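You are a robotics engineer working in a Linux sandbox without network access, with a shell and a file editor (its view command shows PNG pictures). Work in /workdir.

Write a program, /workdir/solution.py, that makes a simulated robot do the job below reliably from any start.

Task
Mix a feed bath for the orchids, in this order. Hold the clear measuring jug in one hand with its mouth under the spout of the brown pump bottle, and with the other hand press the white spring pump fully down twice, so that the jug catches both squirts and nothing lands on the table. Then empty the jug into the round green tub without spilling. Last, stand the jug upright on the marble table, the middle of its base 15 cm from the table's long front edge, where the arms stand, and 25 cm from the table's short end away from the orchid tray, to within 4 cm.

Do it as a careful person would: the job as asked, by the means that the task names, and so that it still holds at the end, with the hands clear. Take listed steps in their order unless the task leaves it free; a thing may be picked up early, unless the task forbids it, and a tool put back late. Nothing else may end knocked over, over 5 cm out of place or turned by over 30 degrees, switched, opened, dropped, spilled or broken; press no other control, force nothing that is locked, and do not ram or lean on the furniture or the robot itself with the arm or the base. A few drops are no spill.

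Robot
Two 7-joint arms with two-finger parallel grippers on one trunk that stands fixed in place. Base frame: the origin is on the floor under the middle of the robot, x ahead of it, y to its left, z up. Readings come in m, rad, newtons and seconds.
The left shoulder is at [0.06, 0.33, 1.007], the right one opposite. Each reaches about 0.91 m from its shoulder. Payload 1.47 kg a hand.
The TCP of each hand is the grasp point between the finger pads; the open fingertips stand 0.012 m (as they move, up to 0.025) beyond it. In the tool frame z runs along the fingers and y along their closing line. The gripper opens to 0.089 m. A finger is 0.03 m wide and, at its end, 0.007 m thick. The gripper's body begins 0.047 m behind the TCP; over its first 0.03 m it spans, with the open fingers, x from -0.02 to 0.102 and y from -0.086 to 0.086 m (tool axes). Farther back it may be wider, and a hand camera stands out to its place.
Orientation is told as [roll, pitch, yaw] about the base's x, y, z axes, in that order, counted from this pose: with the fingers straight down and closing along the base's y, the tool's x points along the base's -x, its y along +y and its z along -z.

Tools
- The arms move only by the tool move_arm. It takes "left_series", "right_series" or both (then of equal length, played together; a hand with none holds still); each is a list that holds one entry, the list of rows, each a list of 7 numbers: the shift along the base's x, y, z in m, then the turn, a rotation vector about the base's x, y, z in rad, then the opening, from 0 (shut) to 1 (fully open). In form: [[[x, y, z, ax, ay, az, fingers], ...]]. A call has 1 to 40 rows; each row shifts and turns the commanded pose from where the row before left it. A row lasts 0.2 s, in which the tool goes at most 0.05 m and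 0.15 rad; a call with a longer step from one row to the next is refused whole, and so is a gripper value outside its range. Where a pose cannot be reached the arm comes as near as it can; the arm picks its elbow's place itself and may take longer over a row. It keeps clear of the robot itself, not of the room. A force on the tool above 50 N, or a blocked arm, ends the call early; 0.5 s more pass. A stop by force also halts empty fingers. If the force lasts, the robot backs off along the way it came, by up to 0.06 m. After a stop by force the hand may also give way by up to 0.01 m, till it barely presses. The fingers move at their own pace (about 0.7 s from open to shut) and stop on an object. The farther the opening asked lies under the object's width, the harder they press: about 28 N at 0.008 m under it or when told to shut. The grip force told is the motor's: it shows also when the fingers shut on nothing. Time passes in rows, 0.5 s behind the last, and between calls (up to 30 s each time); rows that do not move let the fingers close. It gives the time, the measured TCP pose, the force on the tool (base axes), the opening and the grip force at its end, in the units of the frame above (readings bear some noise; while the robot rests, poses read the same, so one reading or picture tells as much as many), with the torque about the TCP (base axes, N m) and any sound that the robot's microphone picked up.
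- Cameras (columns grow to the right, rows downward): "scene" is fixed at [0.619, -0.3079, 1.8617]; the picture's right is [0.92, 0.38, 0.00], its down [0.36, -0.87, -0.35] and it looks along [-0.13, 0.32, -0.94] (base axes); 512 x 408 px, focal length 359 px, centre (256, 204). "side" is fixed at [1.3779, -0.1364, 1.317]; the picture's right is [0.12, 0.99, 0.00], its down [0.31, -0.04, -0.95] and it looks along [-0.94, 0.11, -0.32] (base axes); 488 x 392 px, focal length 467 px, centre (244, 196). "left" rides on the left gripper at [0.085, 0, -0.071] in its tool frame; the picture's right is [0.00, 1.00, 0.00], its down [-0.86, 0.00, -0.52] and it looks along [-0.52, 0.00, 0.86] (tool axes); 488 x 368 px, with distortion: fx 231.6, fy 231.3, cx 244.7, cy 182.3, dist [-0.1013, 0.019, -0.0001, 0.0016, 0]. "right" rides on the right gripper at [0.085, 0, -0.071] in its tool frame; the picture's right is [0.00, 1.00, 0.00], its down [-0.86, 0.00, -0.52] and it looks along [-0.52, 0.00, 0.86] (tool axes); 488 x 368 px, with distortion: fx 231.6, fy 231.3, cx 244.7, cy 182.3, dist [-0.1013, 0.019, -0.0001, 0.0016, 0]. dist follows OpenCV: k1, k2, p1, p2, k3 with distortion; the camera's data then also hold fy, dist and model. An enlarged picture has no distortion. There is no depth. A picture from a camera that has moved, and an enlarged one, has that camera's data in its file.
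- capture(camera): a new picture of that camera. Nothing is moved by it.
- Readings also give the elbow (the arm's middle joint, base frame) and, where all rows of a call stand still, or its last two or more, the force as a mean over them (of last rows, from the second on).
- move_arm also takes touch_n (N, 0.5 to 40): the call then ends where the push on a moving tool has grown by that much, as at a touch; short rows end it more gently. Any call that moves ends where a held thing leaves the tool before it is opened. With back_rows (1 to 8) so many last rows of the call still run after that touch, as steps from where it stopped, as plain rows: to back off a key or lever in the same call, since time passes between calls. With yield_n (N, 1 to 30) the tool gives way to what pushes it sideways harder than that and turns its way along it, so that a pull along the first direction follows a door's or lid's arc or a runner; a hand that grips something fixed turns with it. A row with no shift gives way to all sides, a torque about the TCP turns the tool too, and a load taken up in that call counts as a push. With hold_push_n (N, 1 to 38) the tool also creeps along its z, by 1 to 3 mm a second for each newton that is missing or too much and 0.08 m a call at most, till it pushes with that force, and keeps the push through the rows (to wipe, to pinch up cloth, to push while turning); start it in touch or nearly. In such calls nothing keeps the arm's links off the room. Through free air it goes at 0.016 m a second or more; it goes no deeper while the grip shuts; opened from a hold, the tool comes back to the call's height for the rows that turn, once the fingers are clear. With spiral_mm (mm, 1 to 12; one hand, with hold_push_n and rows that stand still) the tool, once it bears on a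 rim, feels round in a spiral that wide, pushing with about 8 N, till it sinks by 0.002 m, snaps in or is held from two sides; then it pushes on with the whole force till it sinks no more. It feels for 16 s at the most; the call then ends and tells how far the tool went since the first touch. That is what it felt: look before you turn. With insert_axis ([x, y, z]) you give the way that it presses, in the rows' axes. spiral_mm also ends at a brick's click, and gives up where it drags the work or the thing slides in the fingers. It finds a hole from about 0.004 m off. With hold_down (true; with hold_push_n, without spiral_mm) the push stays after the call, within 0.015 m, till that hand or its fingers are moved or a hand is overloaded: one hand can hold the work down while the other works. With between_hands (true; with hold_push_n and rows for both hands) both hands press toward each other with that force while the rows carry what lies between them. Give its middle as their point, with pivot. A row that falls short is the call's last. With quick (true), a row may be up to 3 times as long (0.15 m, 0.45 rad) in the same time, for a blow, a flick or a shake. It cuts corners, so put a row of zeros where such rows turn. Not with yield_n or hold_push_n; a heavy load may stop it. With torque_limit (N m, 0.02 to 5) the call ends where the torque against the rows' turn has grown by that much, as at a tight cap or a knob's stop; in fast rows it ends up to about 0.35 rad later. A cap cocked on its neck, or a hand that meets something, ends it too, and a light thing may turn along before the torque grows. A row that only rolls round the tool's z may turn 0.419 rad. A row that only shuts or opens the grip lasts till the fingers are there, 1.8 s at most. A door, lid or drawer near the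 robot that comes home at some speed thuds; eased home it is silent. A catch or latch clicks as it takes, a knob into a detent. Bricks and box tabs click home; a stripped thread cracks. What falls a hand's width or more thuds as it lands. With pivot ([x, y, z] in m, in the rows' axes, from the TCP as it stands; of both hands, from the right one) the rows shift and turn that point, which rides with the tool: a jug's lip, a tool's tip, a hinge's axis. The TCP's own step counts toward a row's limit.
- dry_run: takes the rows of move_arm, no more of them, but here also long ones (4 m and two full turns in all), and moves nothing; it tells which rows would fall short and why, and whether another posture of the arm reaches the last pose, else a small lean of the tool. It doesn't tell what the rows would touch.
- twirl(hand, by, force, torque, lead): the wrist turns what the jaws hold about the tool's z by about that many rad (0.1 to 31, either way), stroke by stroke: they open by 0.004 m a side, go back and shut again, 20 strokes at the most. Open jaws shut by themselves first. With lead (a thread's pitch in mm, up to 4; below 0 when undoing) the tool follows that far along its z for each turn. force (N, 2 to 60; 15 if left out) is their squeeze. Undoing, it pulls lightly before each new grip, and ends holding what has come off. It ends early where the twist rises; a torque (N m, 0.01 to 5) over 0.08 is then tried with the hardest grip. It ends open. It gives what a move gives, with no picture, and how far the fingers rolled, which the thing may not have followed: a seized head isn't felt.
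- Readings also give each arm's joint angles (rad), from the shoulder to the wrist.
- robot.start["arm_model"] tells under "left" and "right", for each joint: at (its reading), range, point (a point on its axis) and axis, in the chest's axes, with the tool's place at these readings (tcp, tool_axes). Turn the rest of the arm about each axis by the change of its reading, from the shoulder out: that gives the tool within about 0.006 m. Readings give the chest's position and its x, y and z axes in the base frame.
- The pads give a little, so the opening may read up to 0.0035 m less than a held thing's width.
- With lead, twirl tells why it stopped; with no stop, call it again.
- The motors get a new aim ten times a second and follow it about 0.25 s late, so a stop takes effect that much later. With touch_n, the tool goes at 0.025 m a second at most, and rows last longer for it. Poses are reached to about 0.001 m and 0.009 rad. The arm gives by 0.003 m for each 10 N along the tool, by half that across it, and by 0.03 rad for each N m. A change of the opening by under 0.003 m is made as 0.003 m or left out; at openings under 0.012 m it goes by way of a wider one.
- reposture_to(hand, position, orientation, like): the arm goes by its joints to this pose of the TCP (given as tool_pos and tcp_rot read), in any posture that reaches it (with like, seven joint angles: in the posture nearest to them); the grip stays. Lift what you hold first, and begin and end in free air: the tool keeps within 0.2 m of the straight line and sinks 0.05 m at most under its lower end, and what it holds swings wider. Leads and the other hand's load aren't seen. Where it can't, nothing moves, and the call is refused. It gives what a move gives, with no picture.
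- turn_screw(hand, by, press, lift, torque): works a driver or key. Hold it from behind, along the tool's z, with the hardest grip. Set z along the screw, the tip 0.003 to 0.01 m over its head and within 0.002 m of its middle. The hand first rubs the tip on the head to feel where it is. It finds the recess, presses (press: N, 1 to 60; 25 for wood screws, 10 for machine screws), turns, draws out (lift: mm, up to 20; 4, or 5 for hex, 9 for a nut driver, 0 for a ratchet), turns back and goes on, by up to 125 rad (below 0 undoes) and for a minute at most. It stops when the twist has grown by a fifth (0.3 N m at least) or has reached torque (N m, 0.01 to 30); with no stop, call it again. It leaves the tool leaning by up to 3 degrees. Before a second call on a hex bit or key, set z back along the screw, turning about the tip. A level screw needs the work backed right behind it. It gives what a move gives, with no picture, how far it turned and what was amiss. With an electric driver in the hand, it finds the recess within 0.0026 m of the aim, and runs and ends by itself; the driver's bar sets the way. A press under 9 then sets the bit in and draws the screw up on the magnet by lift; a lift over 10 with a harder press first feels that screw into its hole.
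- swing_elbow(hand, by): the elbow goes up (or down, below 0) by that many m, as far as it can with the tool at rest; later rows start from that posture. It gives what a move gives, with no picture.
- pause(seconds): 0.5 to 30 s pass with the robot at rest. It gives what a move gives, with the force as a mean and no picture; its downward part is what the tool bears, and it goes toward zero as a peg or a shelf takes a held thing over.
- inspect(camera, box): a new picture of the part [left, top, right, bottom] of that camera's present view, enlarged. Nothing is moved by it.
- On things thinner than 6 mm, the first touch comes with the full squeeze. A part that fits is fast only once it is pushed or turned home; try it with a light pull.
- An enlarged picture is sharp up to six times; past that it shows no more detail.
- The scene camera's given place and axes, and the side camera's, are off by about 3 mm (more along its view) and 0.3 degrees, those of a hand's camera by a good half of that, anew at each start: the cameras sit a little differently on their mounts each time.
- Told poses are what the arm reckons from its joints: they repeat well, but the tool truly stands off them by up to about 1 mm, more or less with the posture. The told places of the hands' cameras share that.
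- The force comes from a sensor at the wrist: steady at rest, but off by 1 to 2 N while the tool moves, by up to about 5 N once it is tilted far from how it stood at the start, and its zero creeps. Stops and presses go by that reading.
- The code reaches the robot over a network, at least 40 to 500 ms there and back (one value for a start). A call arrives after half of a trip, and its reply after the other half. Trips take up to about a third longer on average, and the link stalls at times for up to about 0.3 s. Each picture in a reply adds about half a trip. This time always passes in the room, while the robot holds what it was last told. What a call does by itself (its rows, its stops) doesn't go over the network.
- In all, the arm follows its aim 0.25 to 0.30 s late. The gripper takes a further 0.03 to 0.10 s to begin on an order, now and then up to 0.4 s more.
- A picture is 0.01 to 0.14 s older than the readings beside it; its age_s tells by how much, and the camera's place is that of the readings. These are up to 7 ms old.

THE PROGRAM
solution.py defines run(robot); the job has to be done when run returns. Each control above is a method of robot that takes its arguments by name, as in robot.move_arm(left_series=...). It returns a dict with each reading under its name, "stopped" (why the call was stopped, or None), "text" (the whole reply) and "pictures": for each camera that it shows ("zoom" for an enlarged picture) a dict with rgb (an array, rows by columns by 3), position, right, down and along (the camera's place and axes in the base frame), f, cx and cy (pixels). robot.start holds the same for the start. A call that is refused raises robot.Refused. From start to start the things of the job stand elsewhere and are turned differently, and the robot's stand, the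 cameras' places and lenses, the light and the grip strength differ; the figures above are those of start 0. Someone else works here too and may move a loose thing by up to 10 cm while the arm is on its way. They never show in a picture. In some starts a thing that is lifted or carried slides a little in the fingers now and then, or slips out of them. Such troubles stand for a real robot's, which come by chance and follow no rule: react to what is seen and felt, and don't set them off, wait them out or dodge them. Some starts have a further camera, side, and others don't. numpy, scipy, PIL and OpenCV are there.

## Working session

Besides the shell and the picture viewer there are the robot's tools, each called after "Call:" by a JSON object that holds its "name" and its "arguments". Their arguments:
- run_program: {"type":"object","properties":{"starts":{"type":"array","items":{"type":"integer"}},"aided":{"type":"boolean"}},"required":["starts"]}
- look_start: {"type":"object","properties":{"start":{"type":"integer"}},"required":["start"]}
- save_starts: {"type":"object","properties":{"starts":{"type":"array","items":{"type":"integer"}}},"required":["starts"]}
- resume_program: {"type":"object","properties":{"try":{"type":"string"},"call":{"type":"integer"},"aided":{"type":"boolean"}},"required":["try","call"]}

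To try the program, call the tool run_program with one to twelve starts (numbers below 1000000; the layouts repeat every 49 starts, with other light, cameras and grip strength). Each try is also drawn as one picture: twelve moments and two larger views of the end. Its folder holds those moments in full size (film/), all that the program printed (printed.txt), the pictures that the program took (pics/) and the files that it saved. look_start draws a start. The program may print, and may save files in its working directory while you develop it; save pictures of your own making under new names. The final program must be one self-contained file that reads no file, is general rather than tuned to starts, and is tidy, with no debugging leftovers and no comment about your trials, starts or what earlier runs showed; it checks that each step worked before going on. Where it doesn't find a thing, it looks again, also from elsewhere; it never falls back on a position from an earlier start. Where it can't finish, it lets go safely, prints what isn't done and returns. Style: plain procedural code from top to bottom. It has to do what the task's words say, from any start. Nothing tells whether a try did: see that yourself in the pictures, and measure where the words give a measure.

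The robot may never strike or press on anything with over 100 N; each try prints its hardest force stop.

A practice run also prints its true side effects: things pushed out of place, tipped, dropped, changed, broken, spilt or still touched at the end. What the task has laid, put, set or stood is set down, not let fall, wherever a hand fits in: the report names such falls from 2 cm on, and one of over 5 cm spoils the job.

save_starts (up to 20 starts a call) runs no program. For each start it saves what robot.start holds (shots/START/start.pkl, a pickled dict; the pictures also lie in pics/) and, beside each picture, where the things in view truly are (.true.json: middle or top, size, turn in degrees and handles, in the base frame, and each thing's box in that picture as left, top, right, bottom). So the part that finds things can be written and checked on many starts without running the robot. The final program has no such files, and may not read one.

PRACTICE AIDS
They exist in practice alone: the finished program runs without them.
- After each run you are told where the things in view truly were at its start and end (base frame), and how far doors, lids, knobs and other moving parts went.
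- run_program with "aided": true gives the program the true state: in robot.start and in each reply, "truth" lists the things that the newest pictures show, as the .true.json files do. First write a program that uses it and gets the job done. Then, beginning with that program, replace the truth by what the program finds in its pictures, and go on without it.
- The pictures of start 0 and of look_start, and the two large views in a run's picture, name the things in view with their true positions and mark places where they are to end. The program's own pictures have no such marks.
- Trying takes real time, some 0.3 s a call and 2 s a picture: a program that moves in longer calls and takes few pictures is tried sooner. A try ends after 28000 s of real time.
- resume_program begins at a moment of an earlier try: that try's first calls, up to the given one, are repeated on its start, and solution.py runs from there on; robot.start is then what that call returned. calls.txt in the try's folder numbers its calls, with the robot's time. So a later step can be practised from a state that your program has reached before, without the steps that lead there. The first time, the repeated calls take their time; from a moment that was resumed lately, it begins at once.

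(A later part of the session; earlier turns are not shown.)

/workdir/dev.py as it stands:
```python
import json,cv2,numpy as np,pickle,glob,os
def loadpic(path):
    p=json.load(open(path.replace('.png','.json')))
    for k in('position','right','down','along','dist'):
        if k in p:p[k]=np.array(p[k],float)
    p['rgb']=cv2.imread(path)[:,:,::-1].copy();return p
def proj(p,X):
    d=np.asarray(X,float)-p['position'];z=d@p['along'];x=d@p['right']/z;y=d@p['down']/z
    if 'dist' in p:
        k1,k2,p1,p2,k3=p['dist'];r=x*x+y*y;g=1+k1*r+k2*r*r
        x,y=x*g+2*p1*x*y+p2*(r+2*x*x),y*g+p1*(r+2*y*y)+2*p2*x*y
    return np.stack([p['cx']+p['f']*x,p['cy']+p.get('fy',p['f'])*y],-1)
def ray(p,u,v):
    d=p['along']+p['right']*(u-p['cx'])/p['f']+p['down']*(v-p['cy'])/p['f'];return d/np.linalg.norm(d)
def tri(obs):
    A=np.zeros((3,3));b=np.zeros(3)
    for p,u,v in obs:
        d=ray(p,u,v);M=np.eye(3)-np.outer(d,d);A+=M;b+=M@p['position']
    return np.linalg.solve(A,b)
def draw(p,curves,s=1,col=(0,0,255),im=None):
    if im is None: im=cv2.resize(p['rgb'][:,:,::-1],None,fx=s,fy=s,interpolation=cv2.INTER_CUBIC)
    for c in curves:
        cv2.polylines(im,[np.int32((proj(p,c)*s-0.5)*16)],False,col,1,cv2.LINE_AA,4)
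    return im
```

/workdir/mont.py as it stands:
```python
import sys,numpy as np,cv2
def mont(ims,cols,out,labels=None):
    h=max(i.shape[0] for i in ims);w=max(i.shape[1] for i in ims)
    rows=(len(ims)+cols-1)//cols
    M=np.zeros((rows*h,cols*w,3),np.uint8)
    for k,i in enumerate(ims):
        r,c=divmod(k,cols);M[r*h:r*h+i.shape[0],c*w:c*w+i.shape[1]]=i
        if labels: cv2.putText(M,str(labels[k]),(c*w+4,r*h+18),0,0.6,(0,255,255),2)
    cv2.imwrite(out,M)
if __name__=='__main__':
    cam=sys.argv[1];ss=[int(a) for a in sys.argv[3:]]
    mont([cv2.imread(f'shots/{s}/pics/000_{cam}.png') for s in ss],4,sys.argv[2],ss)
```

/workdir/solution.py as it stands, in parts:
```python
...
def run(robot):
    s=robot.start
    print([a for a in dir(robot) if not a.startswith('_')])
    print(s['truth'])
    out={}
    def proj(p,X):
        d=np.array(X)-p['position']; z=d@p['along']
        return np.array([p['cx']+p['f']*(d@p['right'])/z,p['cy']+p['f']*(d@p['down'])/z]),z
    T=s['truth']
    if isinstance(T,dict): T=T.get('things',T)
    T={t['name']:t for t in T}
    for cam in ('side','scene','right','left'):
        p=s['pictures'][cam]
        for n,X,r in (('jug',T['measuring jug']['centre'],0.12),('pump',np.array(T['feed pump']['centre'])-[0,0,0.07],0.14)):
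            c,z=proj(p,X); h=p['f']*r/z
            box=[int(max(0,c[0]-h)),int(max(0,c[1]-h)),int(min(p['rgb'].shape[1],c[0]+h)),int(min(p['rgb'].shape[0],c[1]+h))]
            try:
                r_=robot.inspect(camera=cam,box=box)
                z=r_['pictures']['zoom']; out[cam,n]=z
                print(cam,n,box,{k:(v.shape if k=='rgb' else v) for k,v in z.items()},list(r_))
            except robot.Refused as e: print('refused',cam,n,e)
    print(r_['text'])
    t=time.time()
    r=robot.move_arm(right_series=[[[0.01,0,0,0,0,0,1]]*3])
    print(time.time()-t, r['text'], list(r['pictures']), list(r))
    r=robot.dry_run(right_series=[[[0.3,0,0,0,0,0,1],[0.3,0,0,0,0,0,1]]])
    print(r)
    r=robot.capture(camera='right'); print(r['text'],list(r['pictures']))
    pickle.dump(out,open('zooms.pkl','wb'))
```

```bash
cd /workdir; cat > kin.py <<'E'
import numpy as np
from scipy.spatial.transform import Rotation as Rot
DOWN=np.diag([-1.,1.,-1.]); UP=np.array([0,0,1.])
def rot(v): return Rot.from_rotvec(np.asarray(v,float)).as_matrix()
def rvec(R): return Rot.from_matrix(R).as_rotvec()
def heading(a): return np.array([np.cos(a),np.sin(a),0.])
def toolR(az,pitch):
    """fingers point along azimuth az, pitch below horizontal, camera on top"""
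    f=heading(az); z=f*np.cos(pitch)-UP*np.sin(pitch); x=f*np.sin(pitch)+UP*np.cos(pitch)
    return np.column_stack([x,np.cross(z,x),z])
def rpy(R): return Rot.from_matrix(R@DOWN.T).as_euler('xyz')
def pose(r,h): return np.array(r[h+'_tool_pos']),Rot.from_euler('xyz',r[h+'_tcp_rot']).as_matrix()@DOWN
def axrot(a,t):
    K=np.array([[0,-a[2],a[1]],[a[2],0,-a[0]],[-a[1],a[0],0]]); return np.eye(3)+np.sin(t)*K+(1-np.cos(t))*K@K
def fk(m,q,chest=np.array([0,0,1.007])):
    R=np.eye(3);t=chest.copy();P=[];A=[]
    for i in range(7):
        a=np.array(m['axis'][i]);a=a/np.linalg.norm(a);p=np.array(m['point'][i])
        P.append(R@p+t);A.append(R@a)
        Q=axrot(a,q[i]-m['at'][i]); t=t+R@(p-Q@p); R=R@Q
    return R@np.array(m['tcp'])+t,R@np.array(m['tool_axes']).T,np.array(P),np.array(A)
def ik(m,p,R,q0,it=80):
    q=np.array(q0,float);lo,hi=np.array(m['range']).T
    for _ in range(it):
        x,Q,P,A=fk(m,q);e=np.r_[p-x,0.3*rvec(R@Q.T)]
        if np.linalg.norm(e)<2e-4:break
        J=np.vstack([np.cross(A,x-P).T,0.3*A.T])
        d=J.T@np.linalg.solve(J@J.T+1e-3*np.eye(6),e); d*=min(1,0.3/abs(d).max())
        q=np.clip(q+d,lo+.05,hi-.05)
    return q,np.linalg.norm(e)
E
python3 -c "
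from kin import *
import pickle
np.set_printoptions(precision=3,suppress=True,linewidth=160)
d=pickle.load(open('shots/0/start.pkl','rb'))
for h in('left','right'):
    m=d['arm_model'][h]
    x,R,P,A=fk(m,np.zeros(7));print(h,x,R,P,A,sep='\n')
    print(fk(m,d[h+'_joint angles'])[:2],pose(d,h))
for s in range(0,12):
    d=pickle.load(open(f'shots/{s}/start.pkl','rb'));print(d['left_tool_pos'],d['left_joint angles'],d['right_tool_pos'],d['right_joint angles'])
"
```

```text
left
[-0.041  0.33   1.889]
[[-1. -0.  0.]
 [ 0. -1.  0.]
 [-0.  0.  1.]]
[[ 0.06   0.33   1.007]
 [ 0.06   0.33   1.007]
 [ 0.06   0.33   1.3  ]
 [ 0.113  0.33   1.3  ]
 [ 0.035  0.33   1.642]
 [ 0.035  0.33   1.642]
 [-0.041  0.33   1.74 ]]
[[ 0.  0. -1.]
 [ 0.  1.  0.]
 [-0. -0. -1.]
 [ 0.  1.  0.]
 [-0.  0. -1.]
 [ 0.  1.  0.]
 [-0. -0. -1.]]
(array([0.382, 0.086, 1.197]), array([[-1.   ,  0.001,  0.003],
       [ 0.001,  1.   , -0.001],
       [-0.003, -0.001, -1.   ]])) (array([0.382, 0.086, 1.197]), array([[-1.   ,  0.   ,  0.002],
       [ 0.   ,  1.   , -0.002],
       [-0.002, -0.002, -1.   ]]))
right
[-0.041 -0.33   1.889]
[[-1.  0.  0.]
 [-0. -1.  0.]
 [ 0.  0.  1.]]
[[ 0.06  -0.33   1.007]
 [ 0.06  -0.33   1.007]
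 [ 0.06  -0.33   1.3  ]
 [ 0.113 -0.33   1.3  ]
 [ 0.035 -0.33   1.643]
 [ 0.035 -0.33   1.643]
 [-0.041 -0.33   1.74 ]]
[[ 0.  0.  1.]
 [ 0.  1.  0.]
 [ 0.  0.  1.]
 [-0.  1. -0.]
 [ 0. -0.  1.]
 [-0.  1.  0.]
 [ 0.  0.  1.]]
(array([ 0.329, -0.212,  1.21 ]), array([[-1.   ,  0.001, -0.002],
       [ 0.001,  1.   , -0.001],
       [ 0.002, -0.001, -1.   ]])) (array([ 0.33 , -0.212,  1.21 ]), array([[-1.   ,  0.   , -0.002],
       [ 0.   ,  1.   ,  0.   ],
       [ 0.002,  0.   , -1.   ]]))
[0.382, 0.0863, 1.1967] [0.621, -0.162, 0.023, 1.548, 0.003, 1.752, -2.498] [0.3296, -0.2117, 1.2099] [1.244, -0.593, -0.468, 1.775, -0.269, 1.899, -2.382]
[0.3647, 0.144, 1.188] [0.988, -0.351, -0.323, 1.728, -0.112, 1.745, -2.477] [0.3597, -0.1528, 1.2601] [1.07, -0.255, -0.396, 1.405, -0.106, 1.969, -2.499]
[0.3779, 0.103, 1.2221] [0.579, -0.161, 0.033, 1.466, 0.007, 1.838, -2.525] [0.3397, -0.1948, 1.2073] [1.148, -0.513, -0.428, 1.756, -0.215, 1.854, -2.431]
[0.3174, 0.0426, 1.1466] [0.742, -0.278, 0.08, 1.81, 0.023, 1.607, -2.323] [0.3072, -0.2436, 1.2473] [1.187, -0.613, -0.417, 1.665, -0.264, 2.033, -2.423]
[0.3088, 0.086, 1.2407] [0.695, -0.267, 0.059, 1.508, 0.016, 1.901, -2.382] [0.3434, -0.1879, 1.2404] [1.26, -0.449, -0.492, 1.587, -0.223, 1.946, -2.416]
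[0.3739, 0.1165, 1.2352] [0.733, -0.178, -0.113, 1.44, -0.021, 1.876, -2.525] [0.4281, -0.2485, 1.1859] [1.667, -0.621, -0.897, 1.646, -0.497, 1.878, -2.431]
[0.3757, 0.1111, 1.2197] [0.794, -0.192, -0.154, 1.504, -0.031, 1.827, -2.506] [0.3438, -0.1873, 1.2728] [1.342, -0.379, -0.555, 1.412, -0.222, 2.046, -2.424]
[0.3197, 0.0243, 1.1459] [0.604, -0.232, 0.22, 1.765, 0.051, 1.604, -2.325] [0.3681, -0.3293, 1.1721] [1.471, -0.916, -0.688, 1.857, -0.588, 2.002, -2.405]
[0.4581, 0.065, 1.2142] [0.314, 0.159, 0.328, 1.129, -0.052, 1.862, -2.52] [0.3131, -0.2353, 1.2426] [1.203, -0.599, -0.431, 1.672, -0.262, 2.011, -2.416]
[0.381, 0.0902, 1.1918] [0.646, -0.176, -0.003, 1.58, -0.002, 1.74, -2.499] [0.3621, -0.1486, 1.1707] [1.15, -0.412, -0.436, 1.806, -0.171, 1.71, -2.419]
[0.3082, 0.0863, 1.2641] [0.686, -0.218, 0.07, 1.381, 0.017, 1.979, -2.384] [0.3406, -0.1928, 1.1787] [1.145, -0.553, -0.431, 1.869, -0.225, 1.778, -2.417]
[0.3658, 0.1384, 1.1865] [1.051, -0.346, -0.363, 1.723, -0.124, 1.74, -2.456] [0.308, -0.0885, 1.25] [0.695, -0.255, 0.058, 1.466, 0.016, 1.932, -2.386]
```

```bash
cd /workdir; cat > mot.py <<'E'
np.set_printoptions(precision=4,suppress=True,linewidth=170)
class S: pass
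def act(name,**kw):
    r=getattr(S.robot,name)(**kw)
    if 'left_tool_pos' in r: S.r=r
    if 'truth' in r: S.truth={t['name']:t for t in r['truth']}|{k:v for k,v in S.truth.items() if k not in [t['name'] for t in r['truth']]}
    return r
def rows_to(p,R,path,step=0.04,turn=0.12,ease=True):
    rows=[]
    for p1,R1 in path:
        d=p1-p;w=rvec(R1@R.T);L=max(np.linalg.norm(d)/step,np.linalg.norm(w)/turn)
        n=max(1,int(np.ceil(L*(1.5 if ease else 1))))
        s=np.linspace(0,1,n+1); s=s*s*(3-2*s) if ease else s
        rows+=[np.r_[d*k,w*k] for k in np.diff(s)]
        p,R=p1,R1
    return rows
def move(h,path,g=None,step=0.04,turn=0.12,ease=True,**kw):
    if g is not None:S.g[h]=g
    rows=[[*map(float,x),float(S.g[h])] for x in rows_to(*pose(S.r,h),path,step,turn,ease)]
    for i in range(0,len(rows),40):
        r=act('move_arm',**{h+'_series':[rows[i:i+40]]},**kw)
        if r['stopped']: print('STOP',r['stopped']);break
    p,R=pose(r,h)
    print(f"t={r['time']} {h} p={p} err={np.linalg.norm(p-path[-1][0]):.4f},{np.linalg.norm(rvec(R@path[-1][1].T)):.3f} q={r[h+'_joint angles']} F={r[h+'_ft_force']} T={r[h+'_torque']} w={r[h+'_width']} gf={r[h+'_grasp_force']}",extra(r))
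    return r
def extra(r):
    return [l for l in r['text'].split('\n') if not l.startswith(('left_','right_','chest','time','left joints','right joints'))]
def grip(h,g):
    S.g[h]=g;r=act('move_arm',**{h+'_series':[[[0,0,0,0,0,0,g]]*3]})
    print('grip',h,r[h+'_width'],r[h+'_grasp_force'],r[h+'_ft_force'],r[h+'_torque'],extra(r));return r
def repost(h,p,R,like=None):
    kw={} if like is None else {'like':[float(x) for x in like]}
    r=act('reposture_to',hand=h,position=list(map(float,p)),orientation=list(map(float,rpy(R))),**kw)
    print('repost',r['time'],h,pose(r,h)[0],r[h+'_joint angles'],extra(r));return r
def natural(h,p,R):
    m=S.robot.start['arm_model'][h];sg=-1 if h=='left' else 1
    a=np.arctan2(p[1]-m['point'][0][1],p[0]-0.06)
    q,e=ik(m,p,R,[sg*a,0.2,0,1.4,0,1.2,0]);return q
def zoom(cam,X,rad):
    p=S.cams.get(cam) if cam in('scene','side') else None
    if p is None:
        t,R=pose(S.r,cam);p=dict(position=t+R@[.085,0,-.071],right=R@[0,1,0],down=R@[-.856,0,-.518],along=R@[-.518,0,.856],**{k:S.cams[cam][k] for k in('f','cx','cy')})
    d=np.array(X)-p['position'];z=d@p['along'];c=np.array([p['cx']+p['f']*(d@p['right'])/z,p['cy']+p['f']*(d@p['down'])/z]);h=p['f']*rad/z
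    H,W=S.cams[cam]['rgb'].shape[:2]
    try: return act('inspect',camera=cam,box=[int(max(0,c[0]-h)),int(max(0,c[1]-h)),int(min(W,c[0]+h)),int(min(H,c[1]+h))])['pictures']['zoom']
    except S.robot.Refused as e: print('zoom refused',e)
def init(robot):
    S.robot=robot;S.r=robot.start;S.g={'left':1,'right':1};S.cams=robot.start['pictures'];S.truth={t['name']:t for t in robot.start.get('truth',[])}
def jug():
    t=S.truth['measuring jug'];a=np.radians(t['yaw']);c=np.array(t['centre'])-0.015*heading(a);c[2]=0.78;return c,a
def tj(): print('   JUG',{k:v for k,v in S.truth['measuring jug'].items() if k!='name'})
E
cat > e1.py <<'E'
def run(robot):
    init(robot)
    c,a=jug();u=heading(a)
    # right hand: profile view
    az=a-np.pi/2
    R=toolR(az,np.radians(15));p=c+0.03*u-0.2*heading(az)+[0,0,0.2]
    repost('right',p,R,natural('right',p,R))
    act('capture',camera='right');zoom('right',c+0.015*u+[0,0,0.07],0.11)
    R=toolR(az,np.radians(0));p=c+0.07*u-0.17*heading(az)+[0,0,0.085]
    move('right',[(p,R)])
    act('capture',camera='right');zoom('right',c+0.015*u+[0,0,0.07],0.11)
    # left hand
    R=toolR(a+np.pi,np.radians(50));G=c+0.092*u+[0,0,0.112]
    p=G-0.15*R[:,2]
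    repost('left',p+[0,0,0.1],R,natural('left',p+[0,0,0.1],R))
    move('left',[(p,R)])
    act('capture',camera='left');tj()
    c,a=jug();u=heading(a)
    R=toolR(a+np.pi,np.radians(50));G=c+0.092*u+[0,0,0.112]
    move('left',[(G-0.06*R[:,2],R)],g=0.6)
    act('capture',camera='left')
    move('left',[(G,R)],step=0.015)
    act('capture',camera='left');zoom('right',G,0.11)
    grip('left',0)
    act('capture',camera='left');zoom('right',G,0.11);tj()
    move('left',[(G+[0,0,0.02],R)],step=0.008)
    act('pause',seconds=1);print(S.r['text'])
    act('capture',camera='left');zoom('right',G,0.11);tj()
    act('pause',seconds=20);print(S.r['left_ft_force'],S.r['left_torque'])
    act('capture',camera='left');zoom('right',G,0.11);tj()
E
cat kin.py mot.py e1.py > solution.py
```

```text
(no output)
```

Call:
{"name": "run_program", "arguments": {"starts": [23], "aided": true}}

```text
start 23: the program ran to its end; ended at 47 s after 24 calls; force stops 0; side effects: jug is still touched; picture: runs/006_start23/film.png
truly, at the start (base frame, m): measuring jug middle [0.506, -0.174, 0.852], turned 128.0 degrees; feed pump middle [0.665, -0.1, 0.974], slid to -0.0 (shut 0.0, open 0.013); soaking tub middle [0.614, 0.116, 0.831], turned 97.0 degrees; marble table front strip top [0.565, 0.09, 0.78], turned -90.0 degrees
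truly, at the end (base frame, m): measuring jug middle [0.502, -0.171, 0.861], turned 128.0 degrees; feed pump middle [0.665, -0.1, 0.974], slid to -0.0 (shut 0.0, open 0.013); soaking tub middle [0.614, 0.116, 0.831], turned 97.0 degrees; marble table front strip top [0.565, 0.09, 0.78], turned -90.0 degrees; orchid feed bottle middle [0.68, -0.1, 0.861], turned -90.0 degrees
truly, parts that move: feed pump slides from 0 (shut) to 13 (open) mm: -0 at the start, -0 to -0 on the way, -0 at the end
-0.1, 0.1, -0.04] w=0.0889 gf=0.0 ["right hand out of reach, approached as far as the arm can: row 5 (row 5: the arm would meet the robot's body; short by 0.013 m and 0.035 rad)"]
repost 12.2 left [ 0.3992 -0.0375  1.1074] [0.836, -0.394, -0.023, 2.328, 0.105, 0.513, -0.169] []
t=13.7 left p=[ 0.3989 -0.0374  1.0061] err=0.0009,0.004 q=[0.883, -0.283, -0.051, 2.532, 0.178, 0.199, -0.243] F=[0.1, 0.1, 0.3] T=[0.01, 0.07, -0.07] w=0.0889 gf=0.0 []
   JUG {'centre': [0.506, -0.174, 0.852], 'size': [0.173, 0.12, 0.145], 'yaw': 128.0, 'tilt': 0, 'foot_top_z': [0.78, 0.925], 'handles': [[0.457, -0.11, 0.86]]}
t=15.6 left p=[ 0.4353 -0.0829  0.9386] err=0.0008,0.008 q=[1.035, 0.052, -0.126, 2.377, 0.637, 0.016, -0.628] F=[0.2, 0.0, 0.1] T=[0.0, 0.07, -0.07] w=0.0528 gf=0.0 []
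t=18.0 left p=[ 0.4588 -0.1128  0.8922] err=0.0006,0.007 q=[0.876, 0.274, 0.084, 2.215, 0.902, -0.068, -0.876] F=[-0.1, 0.1, 0.0] T=[-0.01, 0.04, -0.05] w=0.0528 gf=0.0 []
grip left 0.0216 24.8 [0.1, 0.0, 0.0] [-0.1, 0.02, -0.04] []
   JUG {'centre': [0.506, -0.173, 0.852], 'size': [0.173, 0.12, 0.145], 'yaw': 128.0, 'tilt': 0, 'foot_top_z': [0.78, 0.925], 'handles': [[0.457, -0.11, 0.86]]}
t=23.1 left p=[ 0.4583 -0.1131  0.9121] err=0.0004,0.008 q=[1.005, 0.223, -0.077, 2.227, 0.773, 0.002, -0.745] F=[0.0, 0.1, -3.9] T=[0.26, 0.25, -0.06] w=0.0216 gf=24.9 []
time: 24.8
left_tool_pos: [0.4579, -0.1134, 0.9121]
left_tcp_rot: [0.0, 0.698, 2.231]
left_ft_force: [0.2, 0.1, -4.1]
left_mean force: [0.02, 0.16, -3.98]
left_torque: [0.23, 0.24, -0.07]
left_width: 0.0216
left_grasp_force: 25.6
left_joint angles: [0.977, 0.225, -0.042, 2.227, 0.803, -0.012, -0.777]
left_elbow: [0.1268, 0.2349, 1.281]
right_tool_pos: [0.3382, -0.2412, 0.8791]
right_tcp_rot: [-0.01, 1.536, -2.489]
right_ft_force: [-2.3, -1.1, 1.1]
right_mean force: [-2.29, -1.14, 0.98]
right_torque: [-0.11, 0.11, -0.05]
right_width: 0.0889
right_grasp_force: 0.1
right_joint angles: [0.555, -1.756, -2.08, 2.962, 2.161, -0.295, 2.026]
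right_elbow: [-0.157, -0.5181, 0.9279]
chest position: [0.0001, 0.0001, 1.007]
chest axes: [[1.0, 0.0, -0.0001], [0.0, 1.0, 0.0], [0.0001, 0.0, 1.0]]
   JUG {'centre': [0.502, -0.171, 0.861], 'size': [0.173, 0.12, 0.145], 'yaw': 128.0, 'tilt': 8, 'foot_top_z': [0.776, 0.945], 'handles': [[0.454, -0.108, 0.88]]}
[0.1, 0.0, -3.5] [0.17, 0.18, -0.05]
   JUG {'centre': [0.502, -0.171, 0.861], 'size': [0.173, 0.12, 0.145], 'yaw': 128.0, 'tilt': 9, 'foot_top_z': [0.776, 0.946], 'handles': [[0.454, -0.109, 0.88]]}
```

```bash
cd /workdir; head -8 runs/006_start23/printed.txt; cat > mr.py <<'E'
import glob,cv2,sys,os
from mont import mont
d=sys.argv[1];pat=sys.argv[2] if len(sys.argv)>2 else ''
f=[x for x in sorted(glob.glob(d+'/pics/*.png')) if not os.path.basename(x).startswith('000') and any(p in os.path.basename(x) for p in pat.split(','))]
if len(sys.argv)>3: f=eval('f['+sys.argv[3]+']')
mont([cv2.imread(x) for x in f],4,'v/z.png',[os.path.basename(x)[:-4] for x in f])
E
python3 mr.py runs/006_start23
```

```text
repost 6.1 right [ 0.3392 -0.2855  0.9802] [0.614, -1.438, -1.159, 2.89, 2.862, -0.358, 2.241] []
t=8.4 right p=[ 0.3382 -0.2417  0.8794] err=0.0157,0.033 q=[0.552, -1.759, -2.082, 2.96, 2.161, -0.3, 2.025] F=[-2.2, -1.4, 1.0] T=[-0.1, 0.1, -0.04] w=0.0889 gf=0.0 ["right hand out of reach, approached as far as the arm can: row 5 (row 5: the arm would meet the robot's body; short by 0.013 m and 0.035 rad)"]
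repost 12.2 left [ 0.3992 -0.0375  1.1074] [0.836, -0.394, -0.023, 2.328, 0.105, 0.513, -0.169] []
t=13.7 left p=[ 0.3989 -0.0374  1.0061] err=0.0009,0.004 q=[0.883, -0.283, -0.051, 2.532, 0.178, 0.199, -0.243] F=[0.1, 0.1, 0.3] T=[0.01, 0.07, -0.07] w=0.0889 gf=0.0 []
   JUG {'centre': [0.506, -0.174, 0.852], 'size': [0.173, 0.12, 0.145], 'yaw': 128.0, 'tilt': 0, 'foot_top_z': [0.78, 0.925], 'handles': [[0.457, -0.11, 0.86]]}
t=15.6 left p=[ 0.4353 -0.0829  0.9386] err=0.0008,0.008 q=[1.035, 0.052, -0.126, 2.377, 0.637, 0.016, -0.628] F=[0.2, 0.0, 0.1] T=[0.0, 0.07, -0.07] w=0.0528 gf=0.0 []
t=18.0 left p=[ 0.4588 -0.1128  0.8922] err=0.0006,0.007 q=[0.876, 0.274, 0.084, 2.215, 0.902, -0.068, -0.876] F=[-0.1, 0.1, 0.0] T=[-0.01, 0.04, -0.05] w=0.0528 gf=0.0 []
grip left 0.0216 24.8 [0.1, 0.0, 0.0] [-0.1, 0.02, -0.04] []
```

View /workdir/v/z.png

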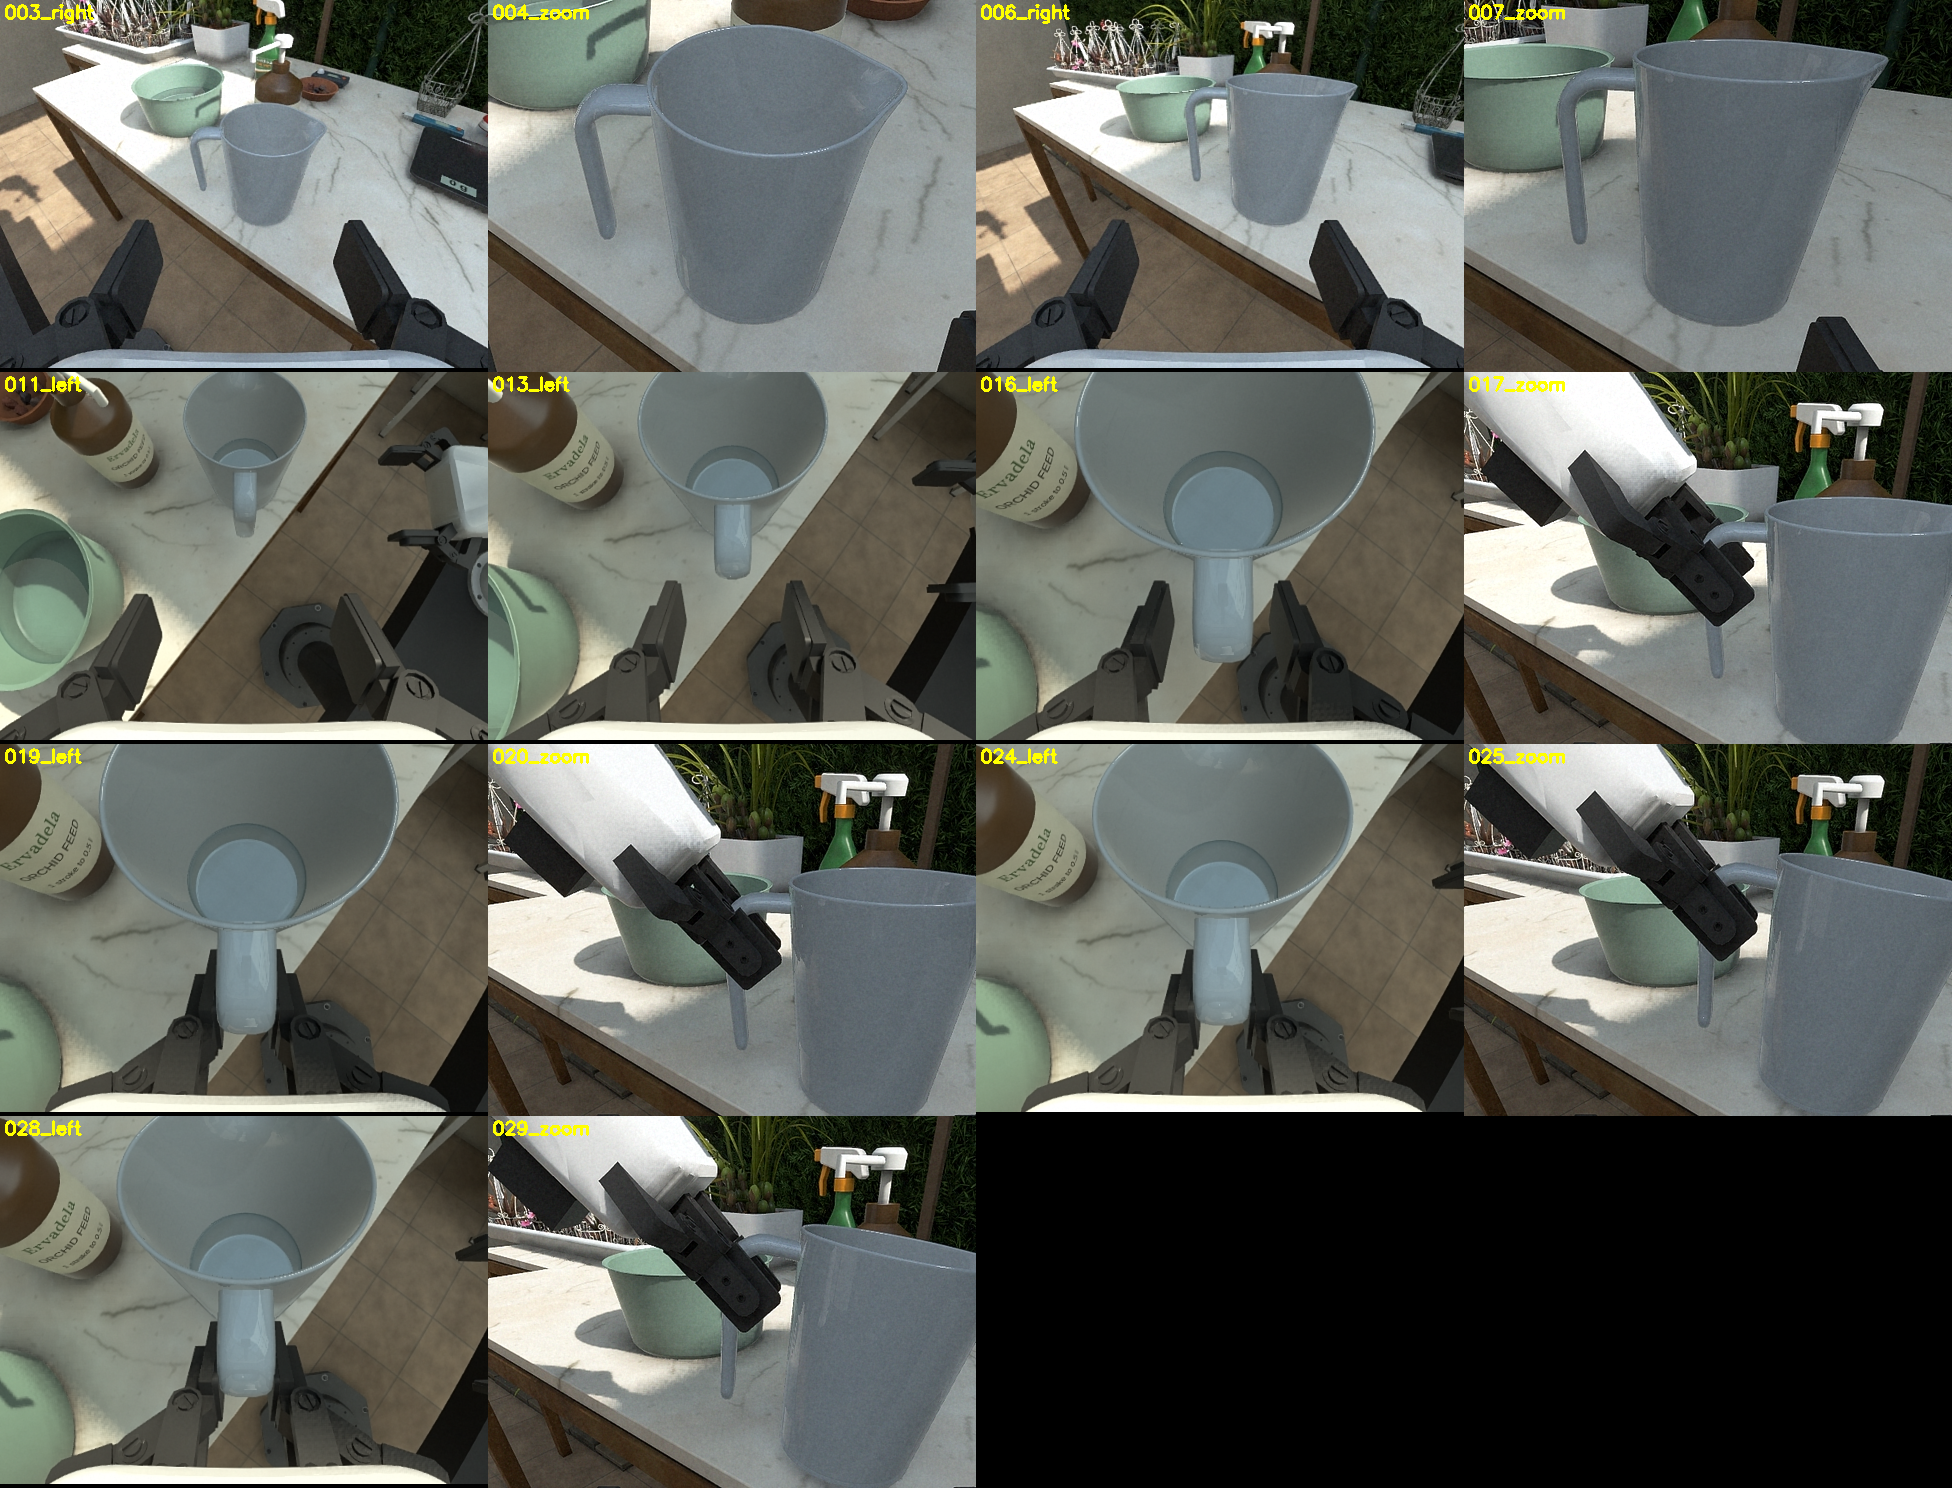

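```bash
cd /workdir; cat > fit1.py <<'E'
from dev import *
from kin import *
from mont import mont
np.set_printoptions(precision=4,suppress=True)
a=np.radians(128);u=heading(a);v=heading(a+np.pi/2);c=np.array([0.506,-0.174,0.78])-0.015*u
F=np.column_stack([u,v,UP])
def onplane(p,x,y,n,off):
    d=ray(p,x,y);t=(off+ (c-p['position'])@n)/(d@n);return F.T@(p['position']+t*d-c)
p=loadpic('runs/006_start23/pics/007_zoom.png')
for n,(x,y) in dict(lip=(1888-1464,56),rimh=(1634-1464,58)).items(): print(n,onplane(p,x,y,v,0))
th=np.linspace(0,2*np.pi,97)
def model(rt=0.0585,rb=0.049):
    lip=0.013*np.exp(-((th-np.pi)/0.3)**2)
    rim=np.c_[(rt+lip)*np.cos(th),(rt+lip)*np.sin(th),0*th+0.1445]
    base=np.c_[rb*np.cos(th),rb*np.sin(th),0*th+0.002]
    H=np.array([[0.057,0.132],[0.075,0.133],[0.085,0.130],[0.092,0.123],[0.096,0.110],[0.096,0.09],[0.094,0.06],[0.092,0.028]])
    hs=[np.c_[H[:,0],0*H[:,0]+s,H[:,1]] for s in(-0.011,0.011)]
    return [x@F.T+c for x in [rim,base]+hs]
ims=[draw(loadpic(f'runs/006_start23/pics/{n}.png'),model(),2) for n in('004_zoom','007_zoom','011_left','013_left')]
mont(ims,2,'v/z.png')
E
python3 fit1.py
```

```text
lip [-0.0729 -0.      0.147 ]
rimh [ 0.0601 -0.      0.146 ]
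```

View /workdir/v/z.png

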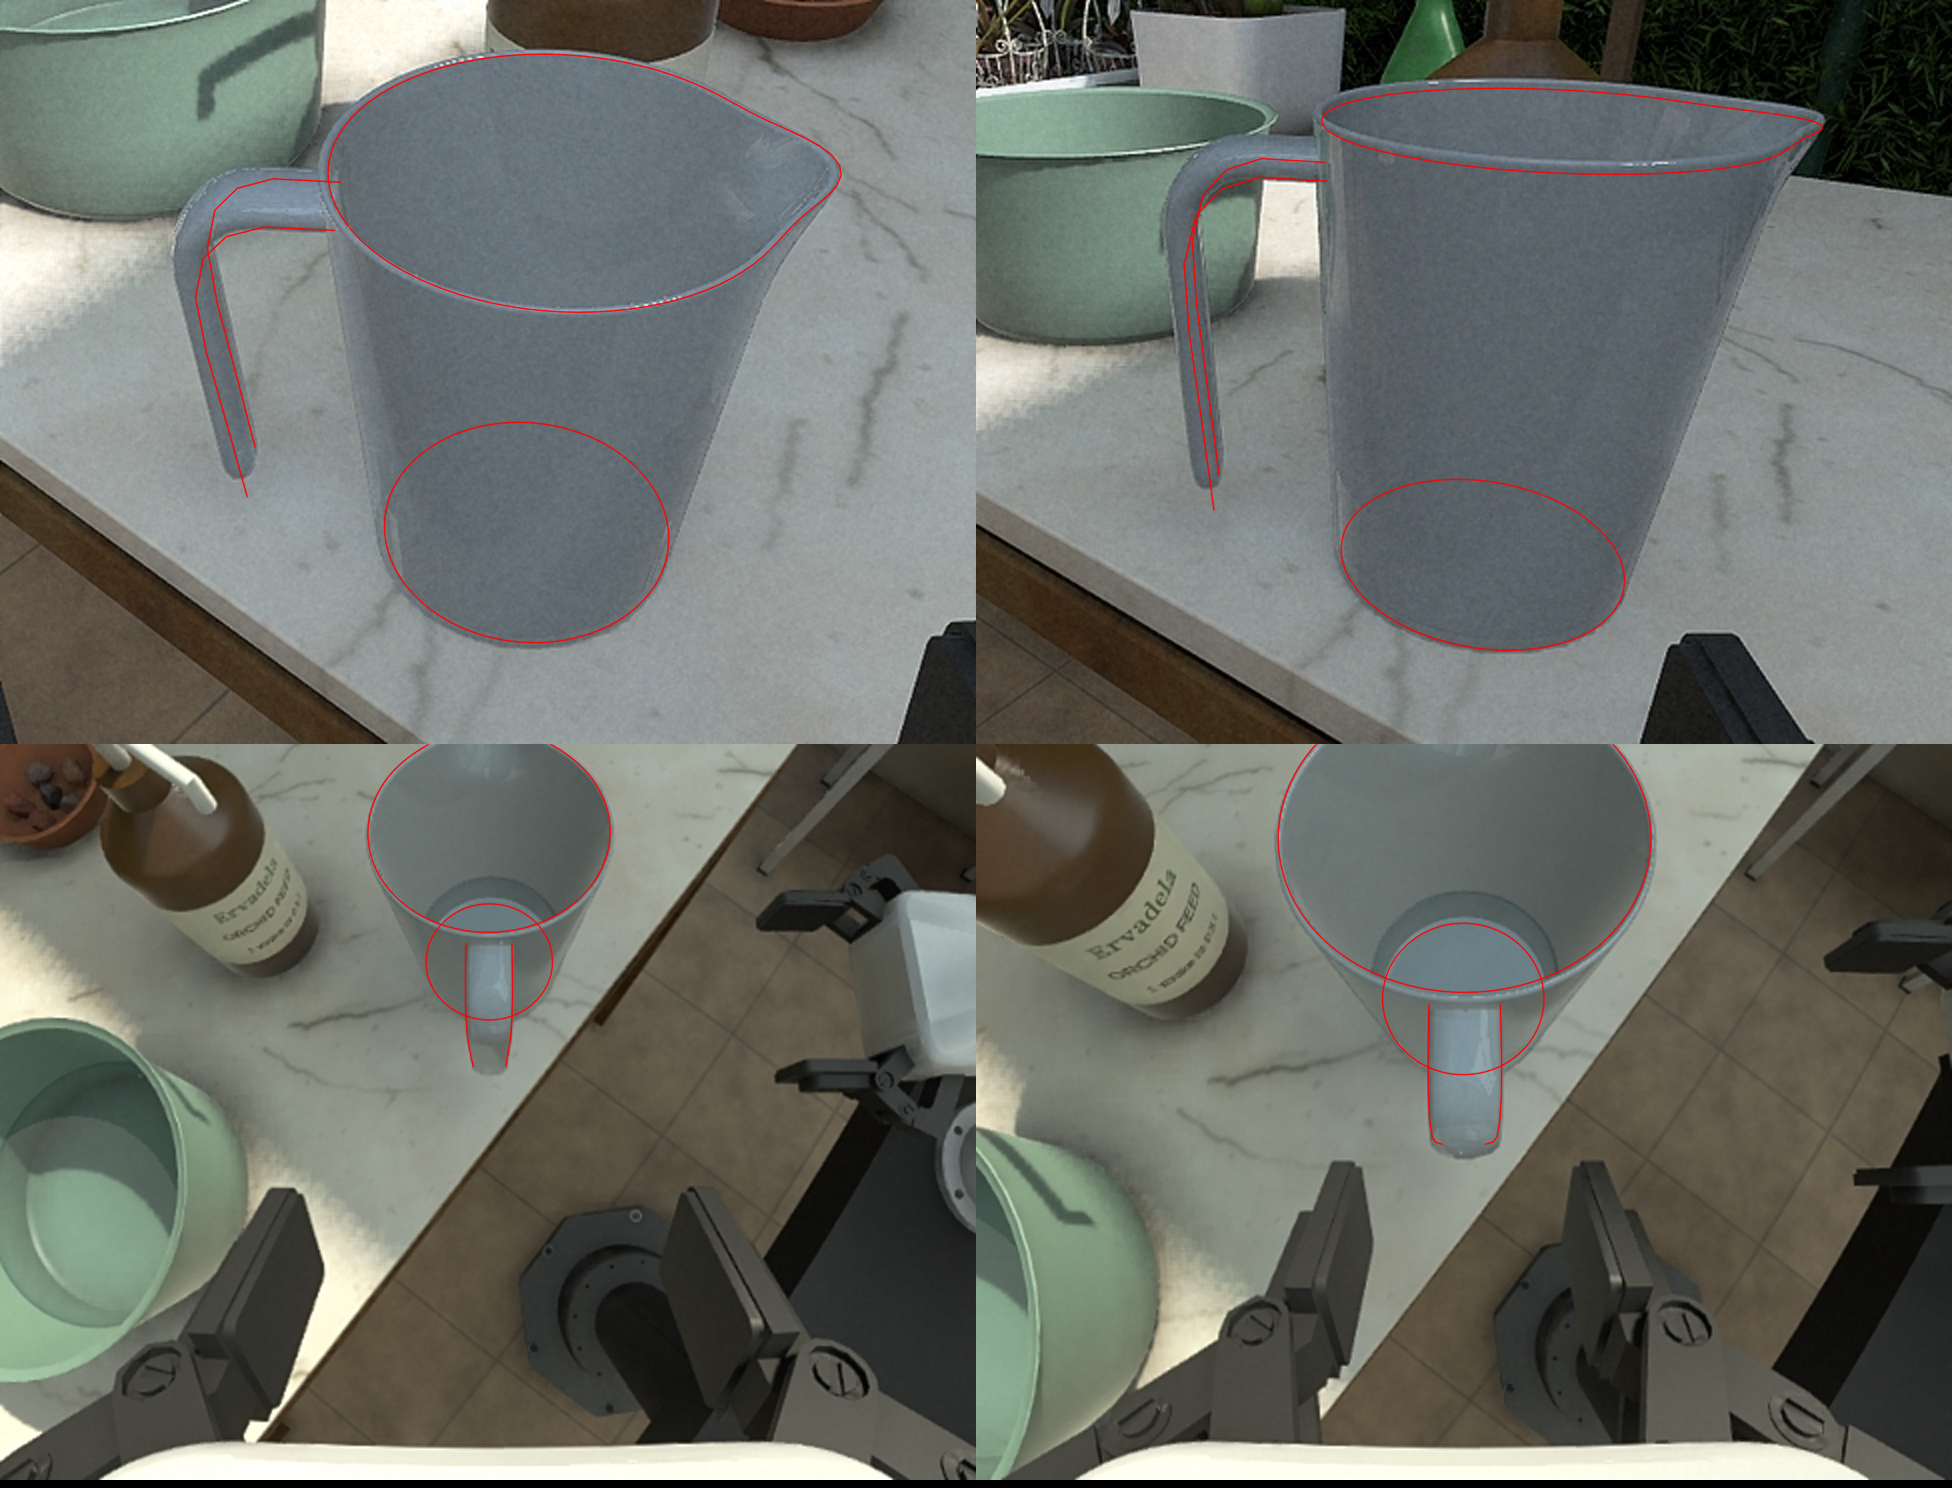

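```bash
cd /workdir; cat > fit2.py <<'E'
from dev import *
from kin import *
from mont import mont
np.set_printoptions(precision=4,suppress=True)
a=np.radians(128);u=heading(a);v=heading(a+np.pi/2);c=np.array([0.506,-0.1735,0.78])-0.015*u
G=np.array([0.4588,-0.1128,0.8922]);R=toolR(a+np.pi,np.radians(50))
p=loadpic('runs/006_start23/pics/020_zoom.png')
sg=np.sign((p['position']-G)@R[:,1])
cur=[]
y=sg*0.018
for z in np.arange(-0.06,0.031,0.01): cur.append(np.array([[-.015,y,z],[.015,y,z]])@R.T+G)
for x in(-.015,0,.015): cur.append(np.array([[x,y,-.06],[x,y,.03]])@R.T+G)
im=draw(p,cur,4)
im=draw(p,[np.array([[-.02,y,0],[.02,y,0]])@R.T+G],4,(0,255,0),im)
cv2.imwrite('v/z.png',im[:1200,:1500])
E
python3 fit2.py
```

```text
(no output)
```

View /workdir/v/z.png

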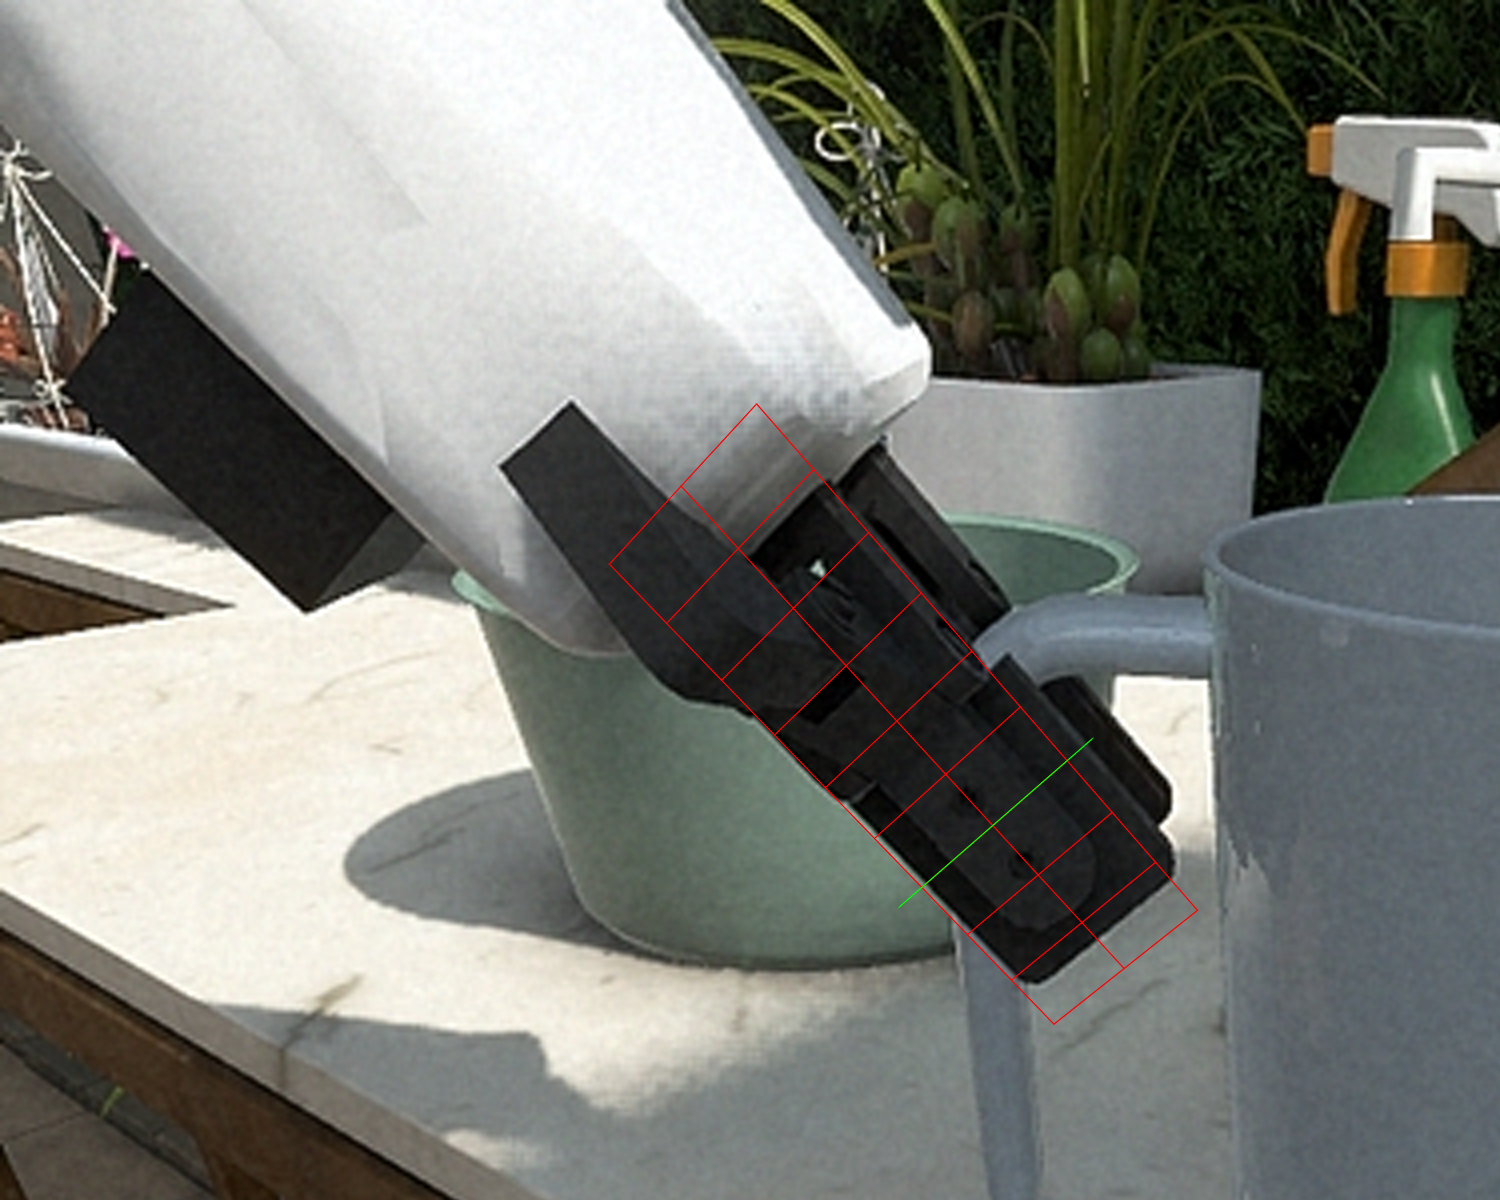

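```bash
cd /workdir; cat > e2.py <<'E'
def run(robot):
    init(robot)
    c,a=jug();u=heading(a)
    R=toolR(a+np.pi/2,np.radians(30));G=c+0.0965*u+[0,0,0.09]-0.008*R[:,2]
    # right hand watches from above
    Rw=toolR(0.3,np.radians(65));pw=G+[-0.12,-0.06,0.25]
    repost('right',pw+[0,-0.15,0.05],Rw,natural('right',pw,Rw))
    p=G-0.12*R[:,2]
    repost('left',p+[0,0,0.1],R,natural('left',p+[0,0,0.1],R))
    move('left',[(p,R)],g=0.35)
    move('right',[(pw,Rw)])
    act('capture',camera='left');zoom('right',G,0.13);tj()
    c,a=jug();u=heading(a)
    R=toolR(a+np.pi/2,np.radians(30));G=c+0.0965*u+[0,0,0.09]-0.008*R[:,2]
    move('left',[(G-0.05*R[:,2],R)])
    act('capture',camera='left')
    move('left',[(G,R)],step=0.015)
    act('capture',camera='left');zoom('right',G,0.11);tj()
    grip('left',0)
    act('capture',camera='left');zoom('right',G,0.11);tj()
    move('left',[(G+[0,0,0.02],R)],step=0.008)
    act('pause',seconds=1);print(S.r['left_mean force'],S.r['left_torque'])
    act('capture',camera='left');zoom('right',G,0.11);tj()
    act('pause',seconds=20);print(S.r['left_mean force'],S.r['left_torque'])
    act('capture',camera='left');zoom('right',G,0.11);tj()
    zoom('side',G,0.15)
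E
cat kin.py mot.py e2.py > solution.py
```

```text
(no output)
```

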